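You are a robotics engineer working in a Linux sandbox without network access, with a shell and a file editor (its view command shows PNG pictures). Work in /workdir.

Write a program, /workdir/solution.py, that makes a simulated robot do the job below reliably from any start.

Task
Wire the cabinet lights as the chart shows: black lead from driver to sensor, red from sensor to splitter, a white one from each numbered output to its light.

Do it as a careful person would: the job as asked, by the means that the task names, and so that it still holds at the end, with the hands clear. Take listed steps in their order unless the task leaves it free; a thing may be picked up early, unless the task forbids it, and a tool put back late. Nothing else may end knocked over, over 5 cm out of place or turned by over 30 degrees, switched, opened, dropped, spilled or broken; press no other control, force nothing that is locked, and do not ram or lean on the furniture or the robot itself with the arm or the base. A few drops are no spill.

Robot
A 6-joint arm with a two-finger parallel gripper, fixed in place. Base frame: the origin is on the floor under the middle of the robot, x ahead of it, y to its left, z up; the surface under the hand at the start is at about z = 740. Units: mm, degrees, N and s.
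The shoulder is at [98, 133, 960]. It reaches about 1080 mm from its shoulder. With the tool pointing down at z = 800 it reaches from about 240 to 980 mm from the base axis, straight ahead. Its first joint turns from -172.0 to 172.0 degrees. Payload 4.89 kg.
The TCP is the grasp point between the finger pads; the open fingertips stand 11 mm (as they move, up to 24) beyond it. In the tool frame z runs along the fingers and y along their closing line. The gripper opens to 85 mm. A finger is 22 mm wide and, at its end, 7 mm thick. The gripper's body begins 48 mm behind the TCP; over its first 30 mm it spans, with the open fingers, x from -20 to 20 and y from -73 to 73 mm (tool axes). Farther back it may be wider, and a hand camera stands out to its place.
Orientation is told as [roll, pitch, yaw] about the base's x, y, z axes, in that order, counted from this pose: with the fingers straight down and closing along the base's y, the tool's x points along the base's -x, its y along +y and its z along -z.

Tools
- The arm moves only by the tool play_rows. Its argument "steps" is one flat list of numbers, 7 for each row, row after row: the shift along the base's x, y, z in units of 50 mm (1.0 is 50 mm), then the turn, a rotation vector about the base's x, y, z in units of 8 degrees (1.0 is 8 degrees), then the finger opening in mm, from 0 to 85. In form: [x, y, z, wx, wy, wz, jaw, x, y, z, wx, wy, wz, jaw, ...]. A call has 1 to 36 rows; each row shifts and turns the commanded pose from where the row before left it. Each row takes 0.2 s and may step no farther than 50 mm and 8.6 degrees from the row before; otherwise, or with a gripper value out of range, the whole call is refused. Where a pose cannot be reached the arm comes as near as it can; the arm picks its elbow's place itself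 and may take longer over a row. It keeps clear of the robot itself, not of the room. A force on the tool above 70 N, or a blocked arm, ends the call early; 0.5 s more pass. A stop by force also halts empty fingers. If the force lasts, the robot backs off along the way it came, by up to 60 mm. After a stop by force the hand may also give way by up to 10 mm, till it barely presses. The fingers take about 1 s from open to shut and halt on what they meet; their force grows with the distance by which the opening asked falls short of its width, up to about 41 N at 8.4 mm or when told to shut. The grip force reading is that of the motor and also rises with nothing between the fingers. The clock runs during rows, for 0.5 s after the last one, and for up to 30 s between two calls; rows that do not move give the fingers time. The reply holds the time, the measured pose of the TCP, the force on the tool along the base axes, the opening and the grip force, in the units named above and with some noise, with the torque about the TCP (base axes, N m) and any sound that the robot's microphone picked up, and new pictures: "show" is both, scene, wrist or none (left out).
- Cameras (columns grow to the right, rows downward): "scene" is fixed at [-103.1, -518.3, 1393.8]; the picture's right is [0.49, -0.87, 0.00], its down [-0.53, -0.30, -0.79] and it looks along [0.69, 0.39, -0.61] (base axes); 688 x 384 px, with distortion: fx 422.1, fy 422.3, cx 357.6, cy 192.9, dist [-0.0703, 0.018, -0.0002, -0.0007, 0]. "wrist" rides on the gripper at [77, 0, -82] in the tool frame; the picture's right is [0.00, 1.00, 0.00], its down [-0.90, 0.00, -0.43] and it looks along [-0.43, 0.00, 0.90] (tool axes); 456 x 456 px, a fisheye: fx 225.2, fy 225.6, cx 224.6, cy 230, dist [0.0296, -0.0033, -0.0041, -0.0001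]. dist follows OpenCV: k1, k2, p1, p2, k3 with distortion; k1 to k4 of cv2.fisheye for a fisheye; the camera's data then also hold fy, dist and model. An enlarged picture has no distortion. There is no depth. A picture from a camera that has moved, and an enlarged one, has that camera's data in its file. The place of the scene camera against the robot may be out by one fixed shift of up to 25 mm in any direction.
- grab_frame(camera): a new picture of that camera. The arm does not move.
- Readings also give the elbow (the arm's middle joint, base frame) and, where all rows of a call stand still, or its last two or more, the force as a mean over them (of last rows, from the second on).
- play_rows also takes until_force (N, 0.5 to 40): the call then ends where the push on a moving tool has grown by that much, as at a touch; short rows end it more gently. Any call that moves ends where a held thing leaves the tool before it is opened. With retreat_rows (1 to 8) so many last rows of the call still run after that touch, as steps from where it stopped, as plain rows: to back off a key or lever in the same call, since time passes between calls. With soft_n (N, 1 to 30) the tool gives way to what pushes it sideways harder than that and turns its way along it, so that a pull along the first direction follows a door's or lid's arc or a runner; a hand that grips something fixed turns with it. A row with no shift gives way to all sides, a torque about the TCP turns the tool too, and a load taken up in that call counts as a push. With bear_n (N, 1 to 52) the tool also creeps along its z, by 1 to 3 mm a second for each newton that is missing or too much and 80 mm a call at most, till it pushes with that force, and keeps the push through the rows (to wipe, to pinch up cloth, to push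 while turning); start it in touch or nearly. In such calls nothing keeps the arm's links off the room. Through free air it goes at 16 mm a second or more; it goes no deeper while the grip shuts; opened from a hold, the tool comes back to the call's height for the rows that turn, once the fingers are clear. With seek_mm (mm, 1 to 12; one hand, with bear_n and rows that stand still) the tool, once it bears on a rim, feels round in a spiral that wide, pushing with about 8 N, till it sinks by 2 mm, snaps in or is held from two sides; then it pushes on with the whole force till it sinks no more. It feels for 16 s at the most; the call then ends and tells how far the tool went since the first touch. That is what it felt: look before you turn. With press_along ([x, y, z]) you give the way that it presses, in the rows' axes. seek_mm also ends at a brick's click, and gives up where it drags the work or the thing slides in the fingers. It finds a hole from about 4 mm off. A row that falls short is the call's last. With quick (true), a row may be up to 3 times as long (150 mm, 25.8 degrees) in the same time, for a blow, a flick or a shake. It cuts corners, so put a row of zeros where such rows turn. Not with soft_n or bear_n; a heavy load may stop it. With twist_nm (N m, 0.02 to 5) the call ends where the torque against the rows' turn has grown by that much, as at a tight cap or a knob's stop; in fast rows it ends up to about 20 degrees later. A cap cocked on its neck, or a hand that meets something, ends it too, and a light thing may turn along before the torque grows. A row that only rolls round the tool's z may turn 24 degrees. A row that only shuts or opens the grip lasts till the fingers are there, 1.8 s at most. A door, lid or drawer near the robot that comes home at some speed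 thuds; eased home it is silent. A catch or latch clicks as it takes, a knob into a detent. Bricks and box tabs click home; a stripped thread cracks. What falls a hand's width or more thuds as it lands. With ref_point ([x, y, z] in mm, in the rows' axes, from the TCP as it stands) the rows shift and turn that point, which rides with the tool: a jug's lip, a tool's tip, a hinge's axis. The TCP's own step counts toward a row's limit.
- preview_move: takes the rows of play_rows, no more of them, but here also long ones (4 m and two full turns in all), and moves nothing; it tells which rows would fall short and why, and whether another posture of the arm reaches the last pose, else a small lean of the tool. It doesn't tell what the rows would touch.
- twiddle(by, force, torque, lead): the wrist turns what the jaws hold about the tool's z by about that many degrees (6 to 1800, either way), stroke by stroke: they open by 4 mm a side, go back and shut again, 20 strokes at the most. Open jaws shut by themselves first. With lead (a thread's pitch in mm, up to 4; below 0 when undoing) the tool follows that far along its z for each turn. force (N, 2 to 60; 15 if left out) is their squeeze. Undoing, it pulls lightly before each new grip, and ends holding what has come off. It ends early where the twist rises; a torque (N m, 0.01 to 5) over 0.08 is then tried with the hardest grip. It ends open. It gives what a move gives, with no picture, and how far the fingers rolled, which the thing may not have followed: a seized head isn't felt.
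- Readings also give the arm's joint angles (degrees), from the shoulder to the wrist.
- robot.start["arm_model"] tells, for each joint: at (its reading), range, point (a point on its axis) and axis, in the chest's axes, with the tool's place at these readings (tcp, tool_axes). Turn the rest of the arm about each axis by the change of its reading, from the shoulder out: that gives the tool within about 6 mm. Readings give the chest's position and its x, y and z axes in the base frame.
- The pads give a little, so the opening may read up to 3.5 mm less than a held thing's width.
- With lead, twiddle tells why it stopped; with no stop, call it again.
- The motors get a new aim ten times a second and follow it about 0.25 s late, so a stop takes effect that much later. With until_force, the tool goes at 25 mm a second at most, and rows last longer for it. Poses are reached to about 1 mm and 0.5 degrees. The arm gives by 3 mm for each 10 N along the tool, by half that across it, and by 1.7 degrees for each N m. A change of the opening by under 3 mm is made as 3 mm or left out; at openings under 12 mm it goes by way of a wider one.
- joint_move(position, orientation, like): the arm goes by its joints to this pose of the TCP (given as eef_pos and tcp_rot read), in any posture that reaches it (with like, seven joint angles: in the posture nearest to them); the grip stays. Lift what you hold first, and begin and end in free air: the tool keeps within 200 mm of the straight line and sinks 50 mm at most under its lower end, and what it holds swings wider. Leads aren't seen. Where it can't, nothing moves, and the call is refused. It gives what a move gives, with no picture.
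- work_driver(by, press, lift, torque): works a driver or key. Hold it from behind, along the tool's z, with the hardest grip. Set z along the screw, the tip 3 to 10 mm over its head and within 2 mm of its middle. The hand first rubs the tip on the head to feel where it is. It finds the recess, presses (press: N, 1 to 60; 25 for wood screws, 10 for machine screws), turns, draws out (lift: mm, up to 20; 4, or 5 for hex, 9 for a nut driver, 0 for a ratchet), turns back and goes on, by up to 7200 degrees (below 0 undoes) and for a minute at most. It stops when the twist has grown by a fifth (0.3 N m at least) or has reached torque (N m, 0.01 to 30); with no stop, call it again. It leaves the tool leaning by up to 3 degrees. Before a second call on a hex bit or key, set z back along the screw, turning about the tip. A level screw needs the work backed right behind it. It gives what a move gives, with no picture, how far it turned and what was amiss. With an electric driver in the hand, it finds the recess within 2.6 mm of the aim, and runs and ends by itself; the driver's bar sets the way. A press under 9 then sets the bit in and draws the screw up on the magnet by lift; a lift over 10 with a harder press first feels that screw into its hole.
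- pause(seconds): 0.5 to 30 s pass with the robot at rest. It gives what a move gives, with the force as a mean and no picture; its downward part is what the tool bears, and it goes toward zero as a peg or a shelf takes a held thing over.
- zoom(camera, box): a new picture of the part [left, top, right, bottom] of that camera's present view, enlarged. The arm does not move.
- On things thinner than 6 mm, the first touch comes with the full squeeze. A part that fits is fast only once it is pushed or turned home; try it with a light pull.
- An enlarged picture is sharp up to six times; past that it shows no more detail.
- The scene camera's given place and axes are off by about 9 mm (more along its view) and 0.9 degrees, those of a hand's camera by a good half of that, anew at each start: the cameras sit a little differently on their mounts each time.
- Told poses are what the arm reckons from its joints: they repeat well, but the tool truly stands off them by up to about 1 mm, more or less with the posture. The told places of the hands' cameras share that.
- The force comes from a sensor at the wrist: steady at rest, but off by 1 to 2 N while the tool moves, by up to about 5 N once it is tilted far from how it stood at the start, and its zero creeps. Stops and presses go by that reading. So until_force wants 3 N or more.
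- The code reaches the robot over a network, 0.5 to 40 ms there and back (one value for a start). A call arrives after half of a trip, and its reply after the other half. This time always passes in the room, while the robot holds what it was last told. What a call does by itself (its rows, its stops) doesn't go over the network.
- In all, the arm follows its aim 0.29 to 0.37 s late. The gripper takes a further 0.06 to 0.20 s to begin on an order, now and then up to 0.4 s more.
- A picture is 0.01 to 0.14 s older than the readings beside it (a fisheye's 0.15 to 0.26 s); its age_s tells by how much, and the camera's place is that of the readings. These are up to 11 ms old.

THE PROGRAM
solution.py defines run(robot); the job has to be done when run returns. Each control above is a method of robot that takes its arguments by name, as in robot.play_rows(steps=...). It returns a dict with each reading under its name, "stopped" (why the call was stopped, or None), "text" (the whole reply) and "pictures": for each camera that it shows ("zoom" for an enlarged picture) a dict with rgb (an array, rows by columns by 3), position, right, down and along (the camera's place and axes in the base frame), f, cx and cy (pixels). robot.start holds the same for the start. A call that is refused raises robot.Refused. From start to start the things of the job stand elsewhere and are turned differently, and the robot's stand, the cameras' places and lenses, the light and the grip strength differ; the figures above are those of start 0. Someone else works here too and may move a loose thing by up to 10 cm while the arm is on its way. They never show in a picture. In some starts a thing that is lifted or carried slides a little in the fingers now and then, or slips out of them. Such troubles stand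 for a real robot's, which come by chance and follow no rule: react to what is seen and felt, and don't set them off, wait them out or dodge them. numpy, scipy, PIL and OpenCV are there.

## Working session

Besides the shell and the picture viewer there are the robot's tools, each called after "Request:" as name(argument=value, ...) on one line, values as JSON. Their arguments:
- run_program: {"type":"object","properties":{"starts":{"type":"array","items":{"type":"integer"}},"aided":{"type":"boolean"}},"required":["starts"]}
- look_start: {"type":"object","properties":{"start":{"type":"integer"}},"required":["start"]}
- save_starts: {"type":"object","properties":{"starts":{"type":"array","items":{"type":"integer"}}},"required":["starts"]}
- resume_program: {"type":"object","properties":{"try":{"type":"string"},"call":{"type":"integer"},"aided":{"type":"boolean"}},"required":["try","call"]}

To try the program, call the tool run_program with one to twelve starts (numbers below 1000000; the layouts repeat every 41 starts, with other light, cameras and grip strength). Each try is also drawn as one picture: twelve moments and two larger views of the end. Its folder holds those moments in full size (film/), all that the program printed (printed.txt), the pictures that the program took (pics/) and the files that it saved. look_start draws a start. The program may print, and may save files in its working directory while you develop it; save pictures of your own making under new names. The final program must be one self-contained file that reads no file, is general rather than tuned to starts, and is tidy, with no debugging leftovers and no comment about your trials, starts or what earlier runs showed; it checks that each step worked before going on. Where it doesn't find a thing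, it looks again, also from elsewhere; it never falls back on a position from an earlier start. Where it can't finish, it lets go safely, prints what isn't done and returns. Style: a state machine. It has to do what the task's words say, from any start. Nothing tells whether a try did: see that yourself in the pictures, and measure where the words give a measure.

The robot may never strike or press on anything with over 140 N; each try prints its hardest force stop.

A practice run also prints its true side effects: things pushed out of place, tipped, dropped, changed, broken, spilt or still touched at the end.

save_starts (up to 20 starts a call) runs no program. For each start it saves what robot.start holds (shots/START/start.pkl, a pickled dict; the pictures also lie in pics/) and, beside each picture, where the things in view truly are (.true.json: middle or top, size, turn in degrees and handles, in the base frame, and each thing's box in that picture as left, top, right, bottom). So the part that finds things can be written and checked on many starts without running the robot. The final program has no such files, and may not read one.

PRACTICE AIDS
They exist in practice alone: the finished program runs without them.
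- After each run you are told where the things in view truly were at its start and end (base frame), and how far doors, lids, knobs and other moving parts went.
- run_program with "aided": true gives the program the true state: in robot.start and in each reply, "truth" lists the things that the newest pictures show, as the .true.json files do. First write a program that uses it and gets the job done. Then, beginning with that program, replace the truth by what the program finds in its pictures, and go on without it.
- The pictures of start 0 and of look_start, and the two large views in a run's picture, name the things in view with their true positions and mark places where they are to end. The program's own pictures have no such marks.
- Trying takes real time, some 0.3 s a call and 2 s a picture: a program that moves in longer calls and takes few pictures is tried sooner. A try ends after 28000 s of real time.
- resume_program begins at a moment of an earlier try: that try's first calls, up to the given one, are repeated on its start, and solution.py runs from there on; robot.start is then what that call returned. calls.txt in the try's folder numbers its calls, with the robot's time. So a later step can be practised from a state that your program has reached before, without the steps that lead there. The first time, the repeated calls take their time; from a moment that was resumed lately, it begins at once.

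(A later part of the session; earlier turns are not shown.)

```bash
cd /workdir; cat src/a_head.py src/c_leads.py
```

```text
"""Wire the cabinet lights: twelve barrel plugs go into the sockets of a rail.

Positions are kept in the rail frame: the origin is on the table under the driver's socket,
x runs along the rail towards the lights, y points into the sockets and z is up (mm, degrees).
"""
import itertools
from collections import Counter
from dataclasses import dataclass, field, replace
from enum import Enum, auto
from functools import lru_cache

import cv2
import numpy as np
from scipy.optimize import least_squares, linear_sum_assignment
from scipy.spatial import cKDTree
from scipy.spatial.transform import Rotation

# The rail and its sockets.
TABLE_Z = 740.0
SOCKET_Z = 37.5
SOCKET_X = {
    "driver out": 0.0, "sensor in": 80.0, "sensor out": 120.0, "splitter in": 200.0,
    "output 1": 253.0, "output 2": 289.0, "output 3": 325.0, "output 4": 361.0,
    "light 1": 450.0, "light 2": 535.0, "light 3": 620.0, "light 4": 705.0,
}
RAIL_ENDS = (-115.0, 775.0)
RAIL_HEIGHT = 60.0
FACING = 90.0
TABLE_EDGE = -272.0

# The leads.
COLOURS = ("black", "red", "white")
CABLE_LENGTH = {"black": 212.0, "red": 235.0, "white": 500.0}
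CABLE_Z = 2.0
PLUG_Z = 7.0
BODY = 13.0
SLEEVE = 23.0
CHART = [("black", "driver out", "sensor in"), ("red", "sensor out", "splitter in"),
         *(("white", f"output {n}", f"light {n}") for n in (1, 2, 3, 4))]

# The hand.
ARM_ROOT = np.array([60.0, 0.0, 960.0])
MAST = np.array([-183.0, -111.0, 0.0])
BITE = 19.0
HOVER = 80.0
CARRY_Z = 58.0
SURVEY_EYES = np.array([[340.0, -120.0, 400.0], [220.0, -125.0, 380.0], [470.0, -125.0, 380.0]])
SIGHTING_STATIONS = [
    ((290, -130, 260), 90, [(190, 370), (440, 630), (-10, 210)]),
    ((380, -100, 210), 150, [(240, 460)]),
    ((580, -85, 180), 90, [(440, 540), (610, 710)]),
    ((230, -100, 210), 30, [(190, 370)]),
    ((130, -85, 180), 90, [(-10, 10), (190, 300)]),
]
MOST_ROUNDS = 60

UP = np.array([0.0, 0.0, 1.0])
FAR_AWAY = np.array([-1e4, 1e4, 99.0, 0.0])
TOOL_DOWN = np.diag([-1.0, 1.0, -1.0])


# ---------------------------------------------------------------- geometry

def unit(degrees):
    """Level unit vector with this heading."""
    angle = np.radians(degrees)
    return np.stack([np.cos(angle), np.sin(angle), np.zeros_like(angle)], axis=-1)


def heading_of(vector):
    return np.degrees(np.arctan2(vector[..., 1], vector[..., 0]))


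def wrap(degrees):
    return (degrees + 180.0) % 360.0 - 180.0


def attitude(angles):
    """Rotation by heading, then roll about that heading, then pitch (nose down is positive)."""
    return Rotation.from_euler("ZXY", angles, degrees=True).as_matrix()


def tool_axes(angles):
    return attitude(angles) @ TOOL_DOWN


@dataclass
class Frame:
    """A level frame on the table, given by its origin and heading in the base frame."""
    x: float = 0.0
    y: float = 0.0
    heading: float = 0.0
    z: float = TABLE_Z

    @property
    def axes(self):
        return attitude([self.heading, 0.0, 0.0])

    def to_base(self, points):
        return np.asarray(points, float) @ self.axes.T + [self.x, self.y, self.z]

    def from_base(self, points):
        return (np.asarray(points, float) - [self.x, self.y, self.z]) @ self.axes


@dataclass
class View:
    """A picture with its camera; the rows of `axes` are right, down and along."""
    rgb: np.ndarray
    position: np.ndarray
    axes: np.ndarray
    focal: np.ndarray
    centre: np.ndarray
    model: str
    dist: np.ndarray

    @classmethod
    def of(cls, picture):
        u, _, vt = np.linalg.svd(np.array([picture[k] for k in ("right", "down", "along")], float))
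        return cls(np.asarray(picture["rgb"]), np.array(picture["position"], float), u @ vt,
                   np.array([picture["f"], picture.get("fy", picture["f"])], float),
                   np.array([picture["cx"], picture["cy"]], float) - 0.5,
                   picture.get("model", "pinhole"), np.array(picture.get("dist", []), float))

    def seated(self, mount):
        """The view with its mounting error (shift and turn in camera axes) taken out."""
        turn = Rotation.from_rotvec(mount[3:], degrees=True).as_matrix()
        return replace(self, position=self.position + mount[:3] @ self.axes, axes=turn.T @ self.axes)

    def within(self, frame):
        return replace(self, position=frame.from_base(self.position), axes=self.axes @ frame.axes)

    def project(self, points):
        q = (np.asarray(points, float) - self.position) @ self.axes.T
        k = self.dist
        if self.model == "fisheye":
            r = np.maximum(np.hypot(q[..., 0], q[..., 1]), 1e-9)
            t = np.arctan2(r, q[..., 2])
            scale = t * np.polyval([k[3], k[2], k[1], k[0], 1.0], t * t) / r
        else:
            scale = 1.0 / np.maximum(q[..., 2], 1e-3)
            if len(k):
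                r2 = np.minimum((q[..., 0] ** 2 + q[..., 1] ** 2) * scale ** 2, 2.0)
                scale = scale * np.polyval([k[4], k[1], k[0], 1.0], r2)
        return q[..., :2] * scale[..., None] * self.focal + self.centre

    def locate(self, pixels, z):
        """The points at height z that these pixels of an undistorted picture show."""
        flat = (np.asarray(pixels, float) - self.centre) / self.focal
        rays = flat @ self.axes[:2] + self.axes[2]
        return self.position + rays * ((z - self.position[2]) / rays[..., 2])[..., None]

    def margin(self, pixels):
        """How far these pixels lie inside the picture."""
        height, width = self.rgb.shape[:2]
        x, y = pixels[..., 0], pixels[..., 1]
        inside = np.minimum(np.minimum(x, width - 1 - x), np.minimum(y, height - 1 - y))
        if self.model == "fisheye":
            inside = np.minimum(inside, 0.53 * width - np.hypot(x - self.centre[0], y - self.centre[1]))
        return inside

    def sample(self, points, image=None):
        """The picture (or an image made from it) on a grid of points, and each one's margin."""
        pixels = np.clip(self.project(points), -1e4, 1e4).astype(np.float32)
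        image = self.rgb if image is None else image
        values = cv2.remap(image, pixels, None, cv2.INTER_LINEAR, borderMode=cv2.BORDER_REPLICATE)
        return values, self.margin(pixels)


def level_grid(xs, ys, z):
    x, y = np.meshgrid(xs, ys)
    return np.stack([x, y, np.full_like(x, z)], axis=-1)


def blur(image, sigma):
    return cv2.GaussianBlur(image, (0, 0), sigma)


# ---------------------------------------------------------------- seeing the leads

@dataclass(eq=False)
class Plug:
    """A plug by the middle of its body; `cable` runs from its sleeve to that of its mate.

    `reverse` is the same plug read the other way round, where the picture allows that too;
    `play` is how far from its position the next look may find it.
    """
    colour: str
    position: np.ndarray
    heading: float
    score: float = 1.0
    socket: str = ""
    name: object = field(default_factory=object)
    reverse: "Plug" = None
    mate: "Plug" = None
    cable: np.ndarray = None
    margin: float = 0.0
    play: float = 4.0

    @classmethod
    def seated(cls, colour, socket, name):
        return cls(colour, np.array([SOCKET_X[socket], -BODY, SOCKET_Z]), FACING, socket=socket, name=name)

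    def at(self, along):
        return self.position + np.multiply.outer(along, unit(self.heading))


def ramp(values, low, high):
    return np.clip((values - low) / (high - low), 0.0, 1.0)


def lead_masks(rgb, table):
    """How black, red and white each pixel is, judged against the wood around it."""
    def spread(image):
        small = cv2.resize(image, None, fx=0.125, fy=0.125, interpolation=cv2.INTER_AREA)
        return cv2.resize(blur(small, 4) + 0.02 * blur(small, 16), image.shape[1::-1])

    log = np.log(blur(rgb.astype(np.float32), 0.7) + 8.0)
    warm, ruddy = log[..., 0] - log[..., 2], log[..., 0] - log[..., 1]
    wood = table & (warm > np.percentile(warm[table], 70) - 0.2) & (ruddy < np.median(ruddy[table]) + 0.2)
    wood = wood.astype(np.float32)
    r, g, b = np.moveaxis(log - spread(log * wood[..., None]) / (spread(wood)[..., None] + 1e-9), -1, 0)
    grey, dark = ramp(b - r, 0.08, 0.28), ramp(-g, 0.25, 0.55)
    black = cv2.dilate(grey * dark, cv2.getStructuringElement(cv2.MORPH_CROSS, (3, 3)))
    sheen = cv2.morphologyEx(black, cv2.MORPH_CLOSE, np.ones((27, 27), np.uint8)) * grey * ramp(-g, -0.15, 0.05)
    return np.stack([np.maximum(black, sheen), ramp(r - g, 0.15, 0.45), grey * (1 - np.maximum(dark, sheen))], axis=-1)


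def top_view(views, low, high, cell):
    """Pictures taken from one point, joined into one of the table as seen straight down.

    Its channels tell how black, red and white a spot is, and whether it was seen.
    """
    grid = level_grid(np.arange(low[0], high[0], cell), np.arange(high[1], low[1], -cell), 0.0)
    table = (grid[..., 1] > TABLE_EDGE + 3) & (grid[..., 1] < -2)
    table[:, [0, -1]] = False
    image = np.zeros(grid.shape[:2] + (4,), np.float32)
    deepest = np.zeros(grid.shape[:2])
    for view in views:
        rgb, margin = view.sample(grid)
        better = table & (margin > deepest)
        if better.sum() > 100:
            image[better, :3], image[better, 3] = lead_masks(rgb, table & (margin > 0))[better], 1.0
            deepest[better] = margin[better]
    eye = views[0].position
    return View(image, eye, np.diag([1.0, -1.0, -1.0]), np.full(2, eye[2] / cell),
                np.array([eye[0] - low[0], high[1] - eye[1]]) / cell, "pinhole", np.zeros(0))


def plug_fit(top, own, poses):
    """How well a lying plug explains the mask `own`, for each pose (x, y, heading, added width)."""
    centre = np.c_[poses[:, :2], np.full(len(poses), PLUG_Z)]
    ahead, left = unit(poses[:, 2]), unit(poses[:, 2] + 90)
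    slant = (centre - top.position) / (top.position[2] - PLUG_Z)
    lean_x, lean_y = (np.sum(slant * axis, axis=1, keepdims=True) for axis in (ahead, left))
    long, wide = (half + 5 * abs(lean) + 2 * np.hypot(1, lean) for half, lean in ((11, lean_x), (5, lean_y)))
    wide = wide + np.clip(poses[:, 3:], -1.0, 3.0)

    def mean(x, y):
        x, y = np.broadcast_arrays(x + 0 * long, y)
        return top.sample(centre[:, None] + x[..., None] * ahead[:, None] + y[..., None] * left[:, None], own)[0].mean(1)

    run, side = np.repeat([-8.0, -4.0, 0.0, 4.0, 8.0], 2), np.tile([-1.0, 1.0], 5)
    run = run + 5 * lean_x * side * np.clip(3 * lean_y, -1, 1)
    end, corner = np.repeat([-1.0, 1.0], 2), np.tile([-1.0, 1.0], 2)
    drift = 5 * lean_y * end * np.clip(3 * lean_x, -1, 1)
    flanks = mean(run, side * (wide - 1.3)), mean(run, side * (wide + 1.3))
    ends = (mean(end * (long - 1.3), 4.0 * corner + drift),
            mean(end * (long + 1.5), (5.6 - 0.6 * end) * corner + drift))
    sleeve = mean(np.array([-20.0, -20.0, -22.0, -26.0, -29.0, -32.0]), np.array([-2.5, 2.5, 0, 0, 0, 0]))
    beyond = mean(np.array([26.0, 29.0, 32.0]), 0.0)
    body = mean(np.tile([-9.0, -3.0, 3.0, 9.0], 2), np.repeat([-2.5, 2.5], 4))
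    return (0.4 * flanks[0] - 0.3 * flanks[1] + 0.3 * ends[0] - 0.25 * ends[1]
            + 0.3 * sleeve - 0.15 * beyond + 0.5 * (body - 1) - 0.02 * abs(poses[:, 3]))


def find_plugs(top, colour):
    """The plugs of this colour that lie in the top view, the clearest first."""
    cell = top.position[2] / top.focal[0]
    own, seen = top.rgb[..., COLOURS.index(colour)], top.rgb[..., 3]
    own = cv2.morphologyEx(own, cv2.MORPH_CLOSE, np.ones((int(2 / cell) | 1,) * 2, np.uint8))
    solid = (own > 0.4) | (seen < 0.5) & (blur(own, 4 / cell) > 0.15)
    depth = cv2.distanceTransform(solid.astype(np.uint8), cv2.DIST_L2, 5) * cell * (own > 0.4)
    stride = int(round(2.0 / cell))
    spots = top.locate(np.argwhere(depth[::stride, ::stride] > 4.5)[:, ::-1] * stride, PLUG_Z)
    if not len(spots):
        return []
    own = blur(own + 0.5 * (1 - seen), 0.6 / cell)
    poses = np.array([(x, y, heading, 0.0) for x, y, _ in spots for heading in range(-180, 180, 10)])
    scores = np.concatenate([plug_fit(top, own, part) for part in np.array_split(poses, len(poses) // 20000 + 1)])
    nudges = np.array(list(itertools.product((-1, 0, 1), (-1, 0, 1), (-5, 0, 5), (-1, 0, 1))), float)

    def settle(pose):
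        for size in (2.0, 1.0, 1.0, 0.5, 0.5, 0.25):
            fits = plug_fit(top, own, pose + size * nudges)
            pose = pose + size * nudges[fits.argmax()]
        return Plug(colour, np.array([pose[0], pose[1], PLUG_Z]), wrap(pose[2]), float(fits.max()))

    plugs = []
    while scores.max() > 0.3:
        pose = poses[scores.argmax()]
        plug, reverse = sorted((settle(pose), settle(pose + [0, 0, 180, 0])), key=lambda p: -p.score)
        plug.reverse = reverse if reverse.score > plug.score - 0.25 else None
        plugs.append(plug)
        offsets = poses[:, :2] - pose[:2]
        scores[(abs(offsets @ unit(pose[2])[:2]) < 20) & (abs(offsets @ unit(pose[2] + 90)[:2]) < 11)] = -1
    return sorted((p for p in plugs if p.score > 0.42), key=lambda p: -p.score)


def cable_costs(top, colour):
    """For each pixel, the cost of a step of this colour's cable through it."""
    cell = top.position[2] / top.focal[0]
    own, others = top.rgb[..., COLOURS.index(colour)], top.rgb[..., :3].sum(axis=-1)

    def depth(mask):
        return cv2.distanceTransform((mask > 0.5).astype(np.uint8), cv2.DIST_L2, 5) * cell

    on_own = 3.0 * (1 - np.minimum(blur(depth(own), 0.5 / cell) / 1.7, 1)) ** 2
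    hidden = 0.6 + 2.4 * (1 - np.minimum(blur(depth(others), 0.5 / cell) / 1.7, 1)) ** 2
    unseen = np.linspace(0.9, 0.3, len(own))[:, None]
    return np.where(top.rgb[..., 3] > 0.5, np.minimum(on_own, hidden), unseen).astype(np.float32)


def droop(run, plug):
    """Height of a cable at this distance from a plug's sleeve."""
    share = np.clip(run / (135.0 if plug.socket else 30.0), 0, 1)
    return CABLE_Z + (plug.position[2] - CABLE_Z) * (1 - share * share * (3 - 2 * share))


def follow_cable(top, costs, plug, ends):
    """Beam search along the cable of a plug: the cheapest way (cost, points) to each of the ends.

    The entry for None is the cheapest way of the lead's length, wherever it ends.
    """
    step, length = 5.0, CABLE_LENGTH[plug.colour]
    turns = np.array([-26.0, -17.0, -10.0, -4.5, 0.0, 4.5, 10.0, 17.0, 26.0])
    aside = np.arange(-4.5, 5.0, 1.5)
    points = plug.at(-SLEEVE) + aside[:, None] * unit(plug.heading + 90)
    headings, total = np.full(len(aside), plug.heading + 180.0), (aside / 3.0) ** 2
    stages, ways = [(points, None)], {}

    def way_to(index):
        way = []
        for stage_points, parents in reversed(stages):
            way.append(stage_points[index])
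            index = index if parents is None else parents[index]
        return np.array(way[::-1])

    for run in np.arange(step, length + 45.0, step):
        headings = headings[:, None] + turns
        z = droop(run, plug)
        if ends and all(end.socket for end in ends):
            z = max(z, droop(length - run, ends[0]))
        rise = z - points[0, 2]
        moves = np.sqrt(step ** 2 - rise ** 2) * unit(headings) + rise * UP
        misfit = sum(top.sample(points[:, None] + share * moves, costs)[0] for share in (0.5, 1.0)) / 2
        total = (total[:, None] + misfit + (turns / 22.0) ** 2).ravel()
        points, headings = (points[:, None] + moves).reshape(-1, 3), headings.ravel()
        order = np.argsort(total)
        order = order[total[order] < total[order[0]] + 16.0]
        cells = np.round(np.c_[points[order, :2] / 1.5, headings[order] % 360 / 9.0]).astype(np.int64)
        keep = order[np.sort(np.unique(cells @ [1 << 24, 1 << 8, 1], return_index=True)[1])[:1500]]
        points, headings, total = points[keep], headings[keep], total[keep]
        stages.append((points, keep // len(turns)))
        if run <= length < run + step:
            ways[None] = total[0], way_to(0)
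        for end in ends if run > length - 60.0 else ():
            offsets = top.locate(top.project(end.at(-SLEEVE)), z) - points
            ahead, aside = offsets @ unit(end.heading), offsets @ unit(end.heading + 90)
            slack = 7.0 if plug.socket or end.socket else 5.0
            cost = (total + (aside / 3.0) ** 2 + (wrap(headings - end.heading) / 35.0) ** 2
                    + 0.5 * ((run + ahead - length) / slack) ** 2 + 99.0 * (abs(ahead - 3.0) > 3.5))
            if cost.min() < ways.get(end, (90.0,))[0]:
                ways[end] = cost.min(), np.vstack([way_to(cost.argmin()), end.at(-SLEEVE)])
    return ways


def recognise(plugs, earlier):
    """Hand on the names of the earlier plugs to those that can hardly be any others."""
    if not plugs or not earlier:
        return
    gaps = np.array([[np.linalg.norm(new.position - old.position) for new in plugs] for old in earlier])
    play = np.array([[old.play] for old in earlier])
    costs = 1.5 * np.log1p((gaps / play) ** 2) + 2.0 * np.log(play / 4.0) + [6.0 * (1 - p.score) for p in plugs]
    costs = np.c_[costs, np.full((len(earlier), len(earlier)), 17.0)]
    chosen = linear_sum_assignment(costs)
    for old, new in zip(*chosen):
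        barred = costs.copy()
        barred[old, new] = 99.0
        if new < len(plugs) and barred[linear_sum_assignment(barred)].sum() > costs[chosen].sum() + 3.0:
            plugs[new].name = earlier[old].name


def cheapest_pairs(plugs, count, prices, barred=None):
    """The cheapest `count` leads (total, pairs) from these plugs; a lead's second plug may be None."""
    @lru_cache(None)
    def solve(left, wanted):
        if not wanted or not left:
            return (np.inf if wanted or any(plug.socket for plug in left) else 0.0), ()
        first, rest = left[0], left[1:]
        options = [(np.inf, ()) if first.socket else solve(rest, wanted)]
        for other in rest + (None,):
            if (first, other) != barred:
                total, pairs = solve(tuple(plug for plug in rest if plug is not other), wanted - 1)
                options.append((total + prices[first, other], pairs + ((first, other),)))
        return min(options, key=lambda option: option[0])

    return solve(tuple(plugs), count)


def pair_up(top, costs, plugs, count, bonds):
    """The plugs of `count` leads, each with its mate and cable, by the cheapest set of traced cables.

    `bonds` holds how sure earlier looks were of each pair of names; it is brought up to date.
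    A mate that is out of sight is put at the end of its cable, with a score of zero.
    """
    readings = {reading: plug for plug in plugs for reading in (plug, plug.reverse) if reading}
    traced = {}
    for start, plug in readings.items():
        ends = [end for end, other in readings.items() if other is not plug and not other.socket]
        for end, (cost, way) in follow_cable(top, costs, start, ends).items():
            other = readings.get(end)
            cost += 50.0 * (2.0 - start.score - end.score) if end else 50.0 * (1.0 - start.score) + 130.0
            if cost < traced.get((plug, other), (np.inf,))[0]:
                traced[plug, other], traced[other, plug] = (cost, start, way), (cost, end, way[::-1])
    prices = {(plug, None): traced[plug, None][0] for plug in plugs}
    for a, b in itertools.combinations(plugs, 2):
        untraced = np.inf if a.socket and b.socket else 90.0 + 130.0 * (2.0 - a.score - b.score)
        prices[a, b] = traced.get((a, b), (untraced,))[0] - bonds.get(frozenset((a.name, b.name)), 0.0)
    least, pairs = cheapest_pairs(plugs, min(count, len(plugs)), prices)
    found = []
    for a, b in pairs:
        margin = cheapest_pairs(plugs, len(pairs), prices, (a, b))[0] - least
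        for plug, mate in ((a, b), (b, a)) if b else ((a, b),):
            _, reading, plug.cable = traced.get((plug, mate), traced[plug, None])
            plug.position, plug.heading, plug.mate, plug.margin = reading.position, reading.heading, mate, margin
        if b:
            bonds[frozenset((a.name, b.name))] = min(0.45 * margin, 50.0)
        else:
            heading = heading_of(a.cable[-1] - a.cable[-4])
            a.mate = Plug(a.colour, a.cable[-1] + SLEEVE * unit(heading), heading, 0.0, mate=a, cable=a.cable[::-1])
        found += [a, a.mate]
    return found
```

```bash
cd /workdir; cat src/g_job.py
```

```text
# ---------------------------------------------------------------- the job

class State(Enum):
    FIND_RAIL = auto()
    CALIBRATE = auto()
    SURVEY = auto()
    CHOOSE = auto()
    APPROACH = auto()
    TAKE = auto()
    SHIFT = auto()
    CARRY = auto()
    PUSH_HOME = auto()
    LET_GO = auto()
    PRESS_AGAIN = auto()
    FINISH = auto()
    DONE = auto()


class Job:
    """The state machine; each state is a method that returns the next state."""

    def __init__(self, robot):
        self.hand = Hand(robot)
        self.guesses = rail_candidates(View.of(robot.start["pictures"]["scene"]))
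        self.searches = self.rounds = 0
        self.seated = {}            # socket: name of the plug in it
        self.bonds = {}             # how sure it is that two named plugs share a cable
        self.close_looks = []       # (plug as surveyed, plug as seen from close by or None)
        self.attempts = []          # tool positions of the holds tried since a plug last went in
        self.tried = Counter()      # other set-backs since then
        self.bench = self.hold = self.socket = self.way = self.grip = self.outcome = None

    def run(self):
        state = State.FIND_RAIL
        while state is not State.DONE:
            state = getattr(self, state.name.lower())()

    def find_rail(self):
        """Look at the most likely place of the rail from above."""
        hand = self.hand
        hand.move(hand.aim * [1, 1, 0] + max(hand.aim[2], 340.0) * UP)
        self.searches += 1
        if not self.guesses or self.searches > 8:
            print("The rail was not found.")
            return State.FINISH
        guess = self.guesses.pop(0)[1]
        hand.rail, hand.mount = guess, np.zeros(6)
        hand.look_from(SURVEY_EYES[0])
        score, hand.rail = rail_candidates(hand.wide())[0]
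        if score < 1.2:
            return State.FIND_RAIL
        if np.linalg.norm(guess.from_base(hand.rail.to_base(SURVEY_EYES[0])) - SURVEY_EYES[0]) > 100.0:
            self.guesses.insert(0, (score, hand.rail))
            return State.FIND_RAIL
        return State.CALIBRATE

    def calibrate(self):
        """Sight the sockets from several sides, for the rail's place and the camera's seat."""
        hand, sightings = self.hand, []
        for eye, heading, spans in SIGHTING_STATIONS:
            hand.look_from(np.array(eye, float), heading)
            for left, right in spans:
                slack, depths = (15.0, [0.0]) if sightings else (30.0, [0.0, -12.0, 12.0, -24.0, 24.0, -36.0, 36.0])
                view = hand.zoom([[x, 0, z] for x in (left - slack, right + slack) for z in (20, 55)])
                pixels = max((find_sockets(hand.corrected(view), slack, y) for y in depths), key=len)
                if len(pixels) >= (1 if sightings else 4):
                    sightings.append((view, pixels))
                    hand.rail, hand.mount, misses = fit_rail(sightings, hand.rail)
            if not sightings:
                return State.FIND_RAIL
        return State.SURVEY if np.sum(misses < 1.0) >= 18 else State.FIND_RAIL

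    def survey(self):
        """Look over the whole table and work out which plugs belong together."""
        hand = self.hand
        self.rounds += 1
        if self.rounds > MOST_ROUNDS:
            return State.FINISH
        hand.jaw = 60.0
        eye = SURVEY_EYES[self.tried["look"] % len(SURVEY_EYES)]
        if not hand.look_from(eye, pitch=13.0) and np.linalg.norm(hand.camera().position - eye) > 60.0:
            self.rise()
            return State.SURVEY
        views = [hand.corrected(hand.zoom(level_grid([x, x + 290.0], [TABLE_EDGE, 0.0], 0.0)))
                 for x in (-250.0, 40.0, 330.0, 620.0)]
        top = top_view(views, (-250.0, TABLE_EDGE - 6), (910.0, 6.0), 0.5)
        plugs = [plug for colour in COLOURS for plug in self.read_leads(top, colour)]
        self.bench = Bench(hand, top, plugs, self.attempts)
        return State.CHOOSE

    def lying_plugs(self, top, colour, seated):
        """What may be lying plugs of this colour, put right by the looks from close by."""
        shadows = [top.locate(top.project(plug.at(-6.0)), PLUG_Z) for plug in seated]
        lying = [plug for plug in find_plugs(top, colour)
                 if plug.at(SLEEVE)[1] < 5.0 and all(np.linalg.norm(plug.position - s) > 15.0 for s in shadows)]
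        for plug, (surveyed, seen) in itertools.product(lying, self.close_looks):
            if surveyed.colour == colour and np.linalg.norm(plug.position - surveyed.position) < 10.0:
                plug.reverse = None
                if seen:
                    plug.position, plug.heading = seen.position, seen.heading
                else:
                    plug.score *= 0.5
        return sorted(lying, key=lambda plug: -plug.score)

    def read_leads(self, top, colour):
        """The plugs of one colour, seated or lying, each with its mate and cable."""
        links = [link for c, *link in CHART if c == colour]
        seated = {s: Plug.seated(colour, s, self.seated[s]) for link in links for s in link if s in self.seated}
        for socket, plug in list(seated.items()):
            if top.sample(plug.at(-np.arange(14.0, 24.0))[None])[0][..., :3].sum(axis=-1).mean() < 0.4:
                del seated[socket], self.seated[socket]
        lying = self.lying_plugs(top, colour, seated.values())[:2 * len(links) - len(seated) + 2]
        recognise(lying, [plug for plug in (self.bench.plugs if self.bench else ())
                          if plug.colour == colour and plug.name not in self.seated.values()])
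        costs, wired = cable_costs(top, colour), []
        for first, second in ([seated.pop(s) for s in link] for link in links if set(link) <= set(seated)):
            ways = follow_cable(top, costs, first, [second])
            first.mate, second.mate = second, first
            first.cable = ways.get(second, ways[None])[1]
            second.cable = first.cable[::-1]
            wired += [first, second]
        return wired + pair_up(top, costs, list(seated.values()) + lying, len(links) - len(wired) // 2, self.bonds)

    def open_jobs(self):
        """The (plug, socket) pairs that may be done next; the plug is None where it is not in sight.

        The white leads go into the lights first; those under the black and red loops get the far
        lights, which draws them out. The outputs follow from the far one back.
        """
        lying = [plug for plug in self.bench.plugs if not plug.socket]

        def free_ends(colour, side):
            return [p for p in lying if p.colour == colour and not p.mate.socket
                    and side * (p.position[0] - p.mate.position[0]) >= 0]

        def other_end(partner, socket):
            return [(next((p for p in lying if p.mate.socket == partner), None), socket)]

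        for colour, left, right in CHART[:2]:
            if left in self.seated or right in self.seated:
                if not {left, right} <= set(self.seated):
                    return other_end(left, right) if left in self.seated else other_end(right, left)
            else:
                return [((free_ends(colour, -1) + [None])[0], left)]
        whites = [link for _, *link in reversed(CHART[2:]) if not set(link) <= set(self.seated)]
        lights = [light for output, light in whites if not {output, light} & set(self.seated)]
        if lights:
            ends = sorted(free_ends("white", 1), key=lambda plug: -plug.position[0])
            under = [plug for plug in ends if self.bench.buried(plug).max() > 0.0]
            ends = under + [plug for plug in ends if plug not in under and (not under or len(self.attempts) > 3)]
            return list(zip(ends or [None], lights))
        for output, light in whites:
            return other_end(light, output) if light in self.seated else other_end(output, light)
        return []

    def seating_for(self, plug, socket):
        """How to bring this plug to its socket, as (cost, hold, way, outcome); None if it must be freed first."""
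        bench, attempts = self.bench, len(self.attempts)
        if plug.mate.socket and (plug.margin < 10.0 and attempts < 6 or bench.buried(plug).max() > 10.0 + 8.0 * attempts):
            return None
        hold = bench.plug_hold(plug, seating=True)
        if not hold or hold.cost > 3.6 + self.tried["look"] or bench.seat_angles(hold, socket) is None:
            return None
        if plug.mate.socket:
            return hold.cost, hold, bench.swing_for(plug, socket), (plug, None)
        cost, point, line = bench.tow_for(hold, socket)
        return hold.cost + cost, hold, [point], (plug, line)

    def choose(self):
        """Decide on the next move: a plug into its socket, or first a lead into the clear."""
        bench, jobs, options, targets = self.bench, self.open_jobs(), [], []
        if self.hand.popped:
            return State.PRESS_AGAIN
        if not jobs:
            return State.FINISH
        for rank, (plug, socket) in enumerate(jobs):
            if plug:
                hidden = bench.beneath(socket, plug) if len(self.attempts) + self.tried["look"] < 3 else []
                targets += hidden or [plug]
                seating = None if hidden else self.seating_for(plug, socket)
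                if seating:
                    options.append((seating[0] + 1.5 * rank, socket, *seating[1:]))
        if options:
            _, self.socket, self.hold, self.way, self.outcome = min(options, key=lambda option: option[0])
            return State.APPROACH
        unsure = not targets or not targets[0].score or targets[0].margin < 10.0
        moves = [] if unsure and self.tried["look"] < 2 else filter(None, map(bench.shift_for, targets))
        move = min(moves, key=lambda move: move[0], default=None)
        if move is None:
            self.tried["look"] += 1
            return State.SURVEY if self.tried["look"] < 8 else State.FINISH
        _, self.hold, self.way, self.outcome = move
        self.socket = None
        return State.APPROACH

    def approach(self):
        """Hover over the hold and see from close by where it is now."""
        hand, hold = self.hand, self.hold
        position, angles = hold.pose()
        self.attempts.append(position)
        hover = position - HOVER * tool_axes(angles)[:, 2]
        hand.settle(hover, angles, jaw=hold.jaw)
        if np.linalg.norm(hand.position - hover) > 15.0:
            return State.SURVEY
        low, high = hold.point[:2] - 42.0, hold.point[:2] + 42.0
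        view = hand.corrected(hand.zoom(level_grid([low[0], high[0]], [low[1], high[1]], 0.0)))
        top = top_view([view], low, high, 0.5)
        if hold.kind is Grasp.CABLE:
            across = hold.point + np.arange(-5.0, 5.1, 0.5)[:, None] * unit(hold.heading + 90)
            cover = top.sample(across[None])[0][0, :, COLOURS.index(hold.plug.colour)]
            if cover.sum() < 3.0:
                return State.SURVEY
            hold.point = cover @ across / cover.sum()
            return State.TAKE
        seen = next((plug for plug in find_plugs(top, hold.plug.colour)
                     if plug.score > 0.6 and np.linalg.norm(plug.position - hold.point) < 12.0), None)
        if seen and seen.reverse and seen.reverse.score > seen.score - 0.05:
            seen = min(seen, seen.reverse, key=lambda plug: abs(wrap(plug.heading - hold.heading)))
        if not seen or abs(wrap(seen.heading - hold.heading)) > 25.0:
            self.close_looks.append((hold.plug, seen))
            return State.SURVEY
        hold.point, hold.heading = seen.position, seen.heading
        return State.TAKE

    def take(self):
        """Lower the fingers by feel, close them and check by the width what they hold."""
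        hand, hold = self.hand, self.hold
        position, angles = hold.pose()
        down = tool_axes(angles)[:, 2]
        self.grip = None
        hand.settle(position - 45.0 * down, angles, step=20.0)
        hand.move(position + 4.0 * (hold.kind is not Grasp.FLANKS) * down, angles, step=4.0, until_force=4.0)
        if (position - hand.position) @ down > 3.0:
            return State.LET_GO
        hand.move(jaw=0.0, rest=1)
        if not self.holding():
            return State.LET_GO
        self.grip = (hand.position - hold.point) @ hand.axes
        self.close_looks.clear()
        hold.plug.play = hold.plug.mate.play = 40.0
        return State.CARRY if self.socket else State.SHIFT

    def holding(self):
        return abs(self.hand.width - self.hold.kind.value) < 2.5

    def draw(self, point, angles=None):
        """Carry the held part of a lead to this point, unless it tugs; tell whether it got there."""
        hand = self.hand
        angles = hand.angles if angles is None else angles
        return hand.move(point + tool_axes(angles) @ self.grip, angles, step=15.0,
                         until_force=min(8.0 + 4.0 * self.tried["tug"], 24.0)) and self.holding()

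    def held_point(self):
        return self.hand.position - self.hand.axes @ self.grip

    def expect_outcome(self):
        """Tell the next look where the plugs of the moved lead should be found."""
        plug, line = self.outcome
        if line is not None:
            plug.position, plug.mate.position = (line[i] * [1, 1, 0] + PLUG_Z * UP for i in (2, -3))

    def shift(self):
        """Move the held part of a lead across the table."""
        lifted = self.hold.point + (22.0 if self.hold.kind is Grasp.FLANKS else 14.0) * UP
        if self.draw(lifted + [0, -4, 0]) and self.draw(lifted + self.way):
            self.expect_outcome()
        return State.LET_GO

    def carry(self):
        """Bring the plug, turned the right way, to just in front of its socket."""
        hand, hold = self.hand, self.hold
        angles = self.bench.seat_angles(hold, self.socket)
        if angles is not None and self.draw(hold.point - 25.0 * hand.axes[:, 2] + [0, -3, 0]):
            self.draw(self.way[0], hand.angles * [1, 0, 1])
            if len(self.way) > 1 or angles[1]:
                self.draw(self.way[-1], angles)
            mouth = np.array([SOCKET_X[self.socket], -BODY, SOCKET_Z])
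            if self.holding() and self.draw(mouth + [0, -50, 20], angles) and self.draw(mouth + [0, -24, 2]):
                self.expect_outcome()
                return State.PUSH_HOME
        self.tried["tug"] += self.holding()
        return State.LET_GO

    def push_home(self):
        """Feel for the socket with the pin, then push harder step by step until the plug snaps home."""
        hand = self.hand
        home = [SOCKET_X[self.socket], -BODY, SOCKET_Z] + tool_axes(hand.angles) @ self.grip
        down = tool_axes(hand.angles * [1, 1, 0])[:, 2]
        hand.settle()
        hand.settle(home + [0, -15, 0], step=8.0)
        free, felt = hand.force, {}
        for offset in (0.0, -4.0, 4.0, -8.0, 8.0):
            hand.move(home + offset * down + [0, -15, 0], step=8.0)
            hand.move(home + offset * down + [0, -4, 0], step=4.0, rest=2)
            felt[offset] = (free - hand.force)[1]
            if felt[offset] < 9.0:
                break
            hand.move(home + offset * down + [0, -15, 0], step=8.0)
        else:
            offset = min(felt, key=lambda offset: felt[offset] + 0.5 * abs(offset))
            hand.move(home + offset * down + [0, -15, 0], step=8.0)
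        for beyond in np.arange(2.0, 24.0, 3.0):
            if "snap" in hand.heard or (free - hand.force)[1] > 50.0 or not self.holding():
                break
            hand.move(home + offset * down + [0, beyond, 0], step=4.0, rest=2)
        if "snap" not in hand.heard:
            hand.move(home + offset * down + [0, -65, 0], step=8.0)
            return State.LET_GO
        hand.move(hand.aim + [0, 2, 0], step=4.0, rest=2)
        hand.move(hand.position - [0, 0.5, 0], step=4.0)
        self.seated[self.socket] = self.hold.plug.name
        self.attempts.clear()
        self.tried.clear()
        self.grip = None
        return State.LET_GO

    def let_go(self):
        """Lay down what is still in the air, open the fingers a little and draw them straight out."""
        hand, hold = self.hand, self.hold
        if self.grip is not None and self.holding():
            spot = self.held_point()
            spot[1:] = np.clip(spot[1], TABLE_EDGE + 25.0, -25.0), hold.point[2] + 1.0
            angles = np.array([hand.angles[0], *hold.tilt[1:]])
            for _ in range(6):
                if not hand.reaches(spot + np.array([[0, 0, BITE], [0, 0, 150.0]]), angles):
                    spot[0] += 25.0 * np.sign(SURVEY_EYES[0, 0] - spot[0])
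            hand.move(spot + tool_axes(angles) @ self.grip, angles, step=4.0, until_force=4.0)
            if hold.kind is not Grasp.CABLE:
                hold.plug.position, hold.plug.play = spot, 8.0
        hand.move(jaw=max(hold.jaw - 2.0, hand.width + 7.0), rest=1)
        if self.socket in self.seated:
            hand.move(hand.aim - 30.0 * hand.axes[:, 2], step=15.0)
            hand.move(hand.aim * [1, 1, 0] + 140.0 * UP)
        else:
            hand.move(hand.aim - 30.0 * hand.axes[:, 2], step=15.0, until_force=5.0)
            self.rise()
        return State.SURVEY

    def press_again(self):
        """A plug has been heard to come out: take each one that is still in a socket and push it home."""
        hand = self.hand
        for plug in [plug for plug in self.bench.plugs if plug.socket]:
            hold = Hold(Grasp.FLANKS, plug, plug.position, FACING, 0.0, 26.0, SOCKET_Z - 5.0, (-5.0, 0.0))
            angles = self.bench.seat_angles(hold, plug.socket)
            down = tool_axes(angles)[:, 2]
            position = plug.at(-5.0) - BITE * down
            hand.settle(position - HOVER * down, angles, jaw=hold.jaw)
            if hand.move(position, angles, step=4.0, until_force=5.0):
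                hand.move(jaw=0.0, rest=1)
                if abs(hand.width - hold.kind.value) < 4.0:
                    hand.move(position + [0, 24, 0], step=2.0, until_force=40.0)
                    hand.move(hand.position - [0, 0.5, 0], step=4.0)
                hand.move(jaw=hold.jaw, rest=1)
            hand.move(hand.aim - 30.0 * down, step=15.0, until_force=5.0)
            self.rise()
        hand.popped = False
        return State.SURVEY

    def rise(self):
        """Draw the open hand up by feel; where a lead hangs on a finger, give it slack and try again."""
        hand = self.hand
        for heading in (90, 180, 0, 270, 90, 0):
            if hand.move(hand.aim * [1, 1, 0] + max(hand.aim[2], 170.0) * UP, step=20.0, until_force=6.0):
                return
            hand.move(hand.aim + 25.0 * unit(heading) - 10.0 * UP, step=5.0, until_force=6.0)

    def finish(self):
        """Leave the hand high above the table and tell what is not done."""
        hand = self.hand
        hand.move(hand.aim * [1, 1, 0] + max(hand.aim[2], 250.0) * UP, jaw=60.0)
        for colour, first, second in CHART:
            if not {first, second} <= set(self.seated):
                print(f"Not done: the {colour} lead from {first} to {second}.")
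        return State.DONE


def run(robot):
    Job(robot).run()
```

```bash
cd /workdir; cat src/f_plan.py
```

```text
# ---------------------------------------------------------------- choosing holds and moves

class Grasp(Enum):
    """What the fingers close on, with its width."""
    FLANKS = 14.0
    ENDS = 26.0
    CABLE = 3.2


@dataclass
class Hold:
    """A way to hold a lead.

    `offset` is the tool's place ahead and to the left of the point, `tilt` its turn, roll and pitch.
    """
    kind: Grasp
    plug: Plug
    point: np.ndarray
    heading: float
    cost: float
    jaw: float
    gap: float
    offset: tuple = (0.0, 0.0)
    tilt: tuple = (0.0, 0.0, 0.0)

    def pose(self):
        """The tool's pose, with its lowest corner `gap` above the table."""
        angles = np.array([self.heading, 0.0, 0.0]) + self.tilt
        axes = tool_axes(angles)
        lowest = abs(axes[2]) @ [6.0, self.jaw / 2 + 7.0, 5.0] + 5.0 * (1 + axes[2, 2]) * (self.tilt[2] != 0)
        back = BITE + (lowest + self.gap - self.point[2]) / -axes[2, 2]
        return self.point + self.offset @ unit(self.heading + np.array([0.0, 90.0])) - back * axes[:, 2], angles


def lead_line(plug, step=3.0):
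    """A lead from the pin of this plug on: points, their distance from that plug, and their radii."""
    corners = np.vstack([plug.at(np.array([20.0, 0.0])), plug.cable, plug.mate.at(np.array([0.0, 20.0]))])
    runs = np.r_[0.0, np.cumsum(np.linalg.norm(np.diff(corners, axis=0), axis=1))] - 20.0
    run = np.arange(-20.0, runs[-1], step)
    to_plug = np.minimum(abs(run), abs(run - runs[-2]))
    points = np.stack([np.interp(run, runs, column) for column in corners.T], axis=1)
    return points, run, np.select([to_plug < 7.0, to_plug < 22.0], [7.5, 4.0], 2.0)


def towed(lines, index, goals):
    """Where lines of points come to lie when point `index` of each is drawn to its goal."""
    moved = np.array(np.broadcast_to(lines, (len(goals), *lines.shape[-2:])))
    links = np.linalg.norm(np.diff(moved, axis=1), axis=2, keepdims=True)
    shifts = goals - moved[:, index]
    count = int(np.linalg.norm(shifts, axis=1).max() / 20.0) + 1
    for _ in range(count):
        moved[:, index] += shifts / count
        for side, stop in ((-1, -1), (1, moved.shape[1])):
            for i in range(index + side, stop, side):
                gap = moved[:, i] - moved[:, i - side]
                length = np.linalg.norm(gap, axis=1, keepdims=True) + 1e-9
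                moved[:, i] -= gap * np.maximum(1 - links[:, min(i, i - side)] / length, 0)
    return moved


def shortening(line, index, other, goals):
    """By how much the stretch of a line between two of its points has to buckle."""
    return np.maximum(np.linalg.norm(line[index] - line[other]) - np.linalg.norm(goals - line[other], axis=1), 0)


class Bench:
    """The leads as last seen, and what the hand can do among them."""

    def __init__(self, hand, top, plugs, attempts):
        self.hand, self.top, self.plugs, self.attempts = hand, top, plugs, np.reshape(attempts, (-1, 3))
        self.lines = {plug: lead_line(plug) for plug in plugs}
        self.firsts = [plug for plug in plugs if plugs.index(plug) < plugs.index(plug.mate)]
        self.loops = np.vstack([self.lines[p][0] for p in self.firsts
                                if p.socket and p.mate.socket and p.colour != "white"] or [FAR_AWAY[:3]])
        self.face = np.array([(x, 0.0, z, 1.0) for x in np.arange(*RAIL_ENDS, 5.0)
                              for z in np.linspace(2.0, RAIL_HEIGHT, 6)])

    def other_leads(self, plug):
        """All the other leads, as rows of x, y, z and radius."""
        return np.vstack([np.c_[self.lines[p][0], self.lines[p][2]] for p in self.firsts if plug not in (p, p.mate)]
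                         + [FAR_AWAY])

    def things_around(self, plug, run):
        """Whatever the fingers must miss when they take this plug's lead at `run` mm from the plug."""
        points, runs, radii = self.lines[plug]
        things = np.vstack([self.face, self.other_leads(plug), np.c_[points, radii][abs(runs - run) > 26.0]])
        return things[np.linalg.norm(things[:, :2] - points[np.argmin(abs(runs - run)), :2], axis=1) < 110.0]

    def buried(self, plug, lines=None):
        """How deep each point of a white lead lies under the black and red loops (negative if clear)."""
        lines = self.lines[plug][0] if lines is None else lines
        low, high = self.loops.min(axis=0), self.loops.max(axis=0)
        x, y = lines[..., 0], lines[..., 1]
        return np.min([x - low[0], high[0] - x, y - low[1]], axis=0) - 999.0 * (plug.colour != "white")

    def covered(self, plug):
        """Whether a white lead lies on top of this black or red one, and would get caught in its loop."""
        cover = self.top.sample(lead_line(plug, 1.0)[0][None, 35:-35] + CABLE_Z * UP)[0][0]
        return np.sum((cover[:, 2] > 0.7) & (cover[:, COLOURS.index(plug.colour)] < 0.3)) >= 2

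    def beneath(self, socket, plug):
        """The other white plugs that this one would hide from above once it is in that socket."""
        return [p for p in self.plugs if p.colour == plug.colour == "white" and not p.socket and p is not plug
                and abs(p.position[0] - SOCKET_X[socket]) < 45.0 and p.position[1] > -55.0]

    # ---- holds

    @staticmethod
    def room(things, position, angles, jaw):
        """The least distance between the gripper and these things."""
        x, y, z = ((things[:, :3] - position) @ tool_axes(angles)).T
        wide, thick = 11.0 + 0.3 * np.maximum(-z - 15.0, 0), jaw / 2 + 7.0 + 0.49 * np.maximum(14.0 - z, 0)
        gaps = np.max([abs(x) - wide, abs(y) - thick, z - BITE - 5.0], axis=0) - things[:, 3]
        return gaps.min(initial=99.0)

    def best_of(self, holds, things):
        """The cheapest of these holds that is within reach and has room; places already tried cost more."""
        best = None
        for hold in sorted(holds, key=lambda h: h.cost):
            if best and best.cost <= hold.cost:
                break
            position, angles = hold.pose()
            room = self.room(things, position, angles, hold.jaw)
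            if room > 0.8 and self.hand.reaches(position - np.outer([0.0, HOVER], tool_axes(angles)[:, 2]), angles):
                apart = np.linalg.norm(self.attempts - position, axis=1)
                hold.cost += (0.25 * max(0.0, (1.5 if hold.gap > 4 else 4.0) - room)
                              + 0.8 * np.sum(apart < 5.0) + 1.2 * np.sum(apart < 25.0))
                best = hold if not best or hold.cost < best.cost else best
        return best

    def plug_hold(self, plug, seating):
        """A hold on a lying plug; for `seating`, one that leaves its front free for the socket."""
        if plug.socket or not plug.score:
            return None
        alongs, turns, pitches = (((-2.5, -5, -8), (0,), (0, -12, -22)) if seating
                                  else ((0, -6, 6, -12, 12), (0, 180), (0, -15, 15, -25, 25)))
        holds = [Hold(Grasp.FLANKS, plug, plug.position, plug.heading,
                      0.04 * abs(along) + 0.06 * abs(roll) + 0.03 * abs(pitch) + 0.15 * gap + 0.04 * (26 - jaw)
                      + turn / 400, jaw, gap, (along, 0.0), (turn, roll, pitch))
                 for jaw, along, turn, pitch in itertools.product((26.0, 20.0), alongs, turns, pitches)
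                 for roll, gap in ((0, 2.0), (0, 5.5), (-10, 1.5), (10, 1.5), (-18, 1.0), (18, 1.0))]
        holds += [Hold(Grasp.ENDS, plug, plug.position, plug.heading, 2.2 + 0.1 * abs(aside) + 0.03 * abs(pitch),
                       36.0, 9.0, (0.0, aside), (turn, 0, pitch))
                  for aside, turn, pitch in itertools.product((0, -3, 3, -6, 6), (90, -90), (0, -12, 12, -20, 20))
                  if not seating]
        things = self.things_around(plug, 0.0)
        hold = self.best_of(holds, things)
        if hold:
            body = plug.at(np.arange(-20.0, 21.0, 4.0))
            hold.cost += 1.2 * (cKDTree(self.other_leads(plug)[:, :2]).query(body[:, :2])[0].min() < 5.0)
        return hold

    def holds_on_lead(self, plug):
        """Holds all along this plug's lead, each with its distance from the plug."""
        points, runs, _ = self.lines[plug]
        holds = [(0.0, self.plug_hold(plug, False)), (runs[-1] - 20.0, self.plug_hold(plug.mate, False))]
        for i in np.flatnonzero((runs > 38.0) & (runs < runs[-1] - 58.0))[::5]:
            if points[i, 2] < 5.0 and points[i, 1] > TABLE_EDGE + 10:
                options = [Hold(Grasp.CABLE, plug, points[i], heading_of(points[i - 2] - points[i + 2]),
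                                1.0 + 0.02 * abs(pitch) + turn / 400, 14.0, 0.0, tilt=(turn, 0, pitch))
                           for turn in (0, 180) for pitch in (0, -15, 15)]
                holds.append((runs[i], self.best_of(options, self.things_around(plug, runs[i]))))
        return [(run, hold) for run, hold in holds if hold]

    def seat_angles(self, hold, socket):
        """The tool's angles with the held plug in this socket; it leans over if it has to."""
        position, angles = hold.pose()
        offset = (position - hold.point) @ tool_axes(angles)
        for roll in (0, 10, -10, 18, -18, 25, -25, 32, -32, 40, -40):
            angles = np.array([FACING, roll, hold.tilt[2]])
            home = [SOCKET_X[socket], -BODY, SOCKET_Z] + tool_axes(angles) @ offset
            if self.hand.reaches(home + np.array([[0, 8, 0], [0, -50, 0], [0, -50, 20]]), angles):
                return angles
        return None

    # ---- moves

    def trouble(self, plug, lines, weights):
        """How hard the lying plugs will be to take, once this plug's lead lies along each of the lines."""
        others = self.other_leads(plug)
        cables, tall = cKDTree(others[:, :2]), cKDTree(others[others[:, 2] + others[:, 3] > 9.0, :2])
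        total = 0.1 * np.maximum(TABLE_EDGE + 30.0 - lines[..., 1].min(axis=1), 0)
        for lying in [p for p in self.plugs if not p.socket]:
            if lying in (plug, plug.mate):
                body = lines[:, 1:4] if lying is plug else lines[:, -4:-1]
                to_cable, to_tall = (tree.query(body[..., :2])[0].min(axis=1) for tree in (cables, tall))
                spare = self.hand.posture(body[:, 1] * [1, 1, 0] + 26.0 * UP, (FACING, 0, 0))[0]
                cost = 4.0 * ramp(body[:, 1, 1], -55.0, -15.0) + 0.04 * np.maximum(-20.0 - spare, 0)
                total += 0.1 * np.maximum(TABLE_EDGE + 45.0 - body[:, 1, 1], 0)
            else:
                gaps = np.linalg.norm(lines[:, :, None, :2] - lying.at(np.array([-8.0, 8.0]))[:, :2], axis=3)
                to_cable, to_tall, cost = gaps.min(axis=(1, 2)), gaps[:, [2, -3]].min(axis=(1, 2)), 0.0
            cost += 3.0 * ramp(-to_cable, -26.0, -6.0) + 3.0 * ramp(-to_tall, -42.0, -18.0)
            total += weights.get(lying, 0.3) * cost
        depth = self.buried(plug, lines)
        return total + max(weights.get(plug, 0.0), weights.get(plug.mate, 0.0)) * (
            4.0 * ramp(depth.max(axis=1), -35.0, 10.0) + 0.35 * ramp(depth, 0.0, 15.0).sum(axis=1))

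    def shifts_of(self, plug, target):
        """Moves of this plug's lead that may free the target, each as (cost, hold, shift, line)."""
        others = self.other_leads(plug)
        cables = cKDTree(others[:, :2])
        snags = cKDTree(np.vstack([others[others[:, 2] > 12.0, :2], self.loops[:, :2]]))
        line, runs, _ = lead_line(plug, 10.0)
        line, last = line * [1, 1, 0], len(line) - 1
        shifts = np.array([far * unit(heading) for far in (35, 60, 90, 130, 180) for heading in range(0, 360, 20)])
        weights = {target: 1.0}
        before = self.trouble(plug, line[None], weights)
        for run, hold in self.holds_on_lead(plug):
            index = int(np.argmin(abs(runs - run)))
            goals = line[index] + shifts
            stiff = np.exp(-((runs - runs[index]) / 70.0) ** 2)[:, None]
            lines = stiff * (line + shifts[:, None]) + (1 - stiff) * towed(line, index, goals)
            travel = np.linalg.norm(lines - line, axis=2)
            path = line[index, :2] + np.linspace(0.1, 1.0, 19)[:, None] * shifts[:, None, :2]
            cost = (hold.cost + self.trouble(plug, lines, weights) - before + 0.005 * np.linalg.norm(shifts, axis=1)
                    + 0.8 * (cables.query(path)[0].min(axis=1) < 6.0))
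            if target is plug:
                cost += 0.002 * run + 3.0 * ramp(-travel[:, 2], -25.0, 0.0)
            for end, tip in ((plug, 2), (plug.mate, last - 2)):
                stretch = 10.0 * abs(tip - index)
                if end.socket or stretch > 130.0:
                    buckle = shortening(line, index, index + np.clip(tip - index, -20, 20), goals)
                    cost += 0.015 * buckle + 25.0 * (buckle / stretch) ** 2
                if end.socket:
                    cost[travel[:, tip] > 3.0] = np.inf
            cost[np.any((goals[:, :2] < [-150.0, TABLE_EDGE + 25.0]) | (goals[:, :2] > [790.0, -45.0]), axis=1)] = np.inf
            clearance = np.minimum(22.0, snags.query(line[index, :2])[0] - 1.0)
            cost[snags.query(path)[0].min(axis=1) < clearance] = np.inf
            position, angles = hold.pose()
            for i in np.argsort(cost)[:6]:
                if np.isfinite(cost[i]) and self.hand.reaches(position + shifts[i], angles):
                    yield cost[i], hold, shifts[i], (plug, lines[i])
                    break

    def shift_for(self, target):
        """The best move of the target's lead, or of one that lies close to it, to free that plug."""
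        close = [p for p in self.firsts if target not in (p, p.mate)
                 and np.linalg.norm(self.lines[p][0][:, :2] - target.position[:2], axis=1).min() < 20.0]
        moves = [move for plug in [target] + close for move in self.shifts_of(plug, target)]
        return min(moves, key=lambda move: move[0], default=None)

    def tow_for(self, hold, socket):
        """The turning point on the way of a lead's first plug to its socket, as (cost, point, line).

        Drawing the plug out to that point keeps the cable in tension, pulls the other plug from
        under the wired loops, and leaves the slack in a bight in front of the socket.
        A short lead with another one on top of it is lifted right off the table instead.
        """
        plug, x = hold.plug, SOCKET_X[socket]
        line = lead_line(plug, 10.0)[0] * [1, 1, 0]
        if self.covered(plug):
            line = np.linspace([x, -50.0, 0.0], [x + 210.0, -110.0, 0.0], len(line))
            return 0.0, np.array([x + 150.0, -110.0, CABLE_LENGTH[plug.colour] + 55.0]), line
        side = np.sign(x - plug.mate.position[0])
        position, angles = hold.pose()
        angles = angles * [1, 0, 1]
        offset = tool_axes(angles) @ ((position - hold.point) @ tool_axes(hold.pose()[1]))
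        points = np.array([(x + side * beyond, y, z) for beyond in range(-160, 161, 40)
                           for y in (-80, -120, -160, -200) for z in (60, 130, 200) if beyond < -y])
        out = towed(line, 2, points)
        lines = towed(out, 2, np.tile([x, -50.0, SOCKET_Z], (len(points), 1)))
        cost = (self.trouble(plug, lines, {plug: 0.0, plug.mate: 1.0}) + 3.0 * points[:, 2] / CABLE_LENGTH[plug.colour]
                + 12.0 * (np.hypot(points[:, 0] - x, points[:, 1] + 50.0) / CABLE_LENGTH[plug.colour]) ** 2
                + 0.015 * shortening(line, 2, min(27, len(line) - 3), points)
                + 30.0 * ramp(-self.hand.posture(points + offset, angles)[0], -10.0, 20.0))
        best = cost.argmin()
        return cost[best] - self.trouble(plug, line[None], {plug: 0.0, plug.mate: 0.0})[0], points[best], lines[best]

    def swing_for(self, plug, socket):
        """The turning points on the way of a lead's second plug: round the wired loops, without tugging."""
        x = SOCKET_X[socket]
        between = self.loops[(self.loops[:, 0] > plug.position[0] - 10.0) & (self.loops[:, 0] < x - 30.0), 1]
        out = between.min(initial=-35.0 if plug.colour != "white" else -85.0) - 30.0
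        way = np.array([[plug.position[0], min(plug.position[1], out), 0.0], [x, out, 0.0]])
        anchor = plug.mate.at(-SLEEVE - 15.0) * [1, 1, 0]
        limit = max(np.linalg.norm(plug.position - anchor) - 10.0, 0.8 * CABLE_LENGTH[plug.colour])
        way = anchor + (way - anchor) * np.minimum(1, limit / np.linalg.norm(way - anchor, axis=1))[:, None]
        return way + CARRY_Z * UP
```

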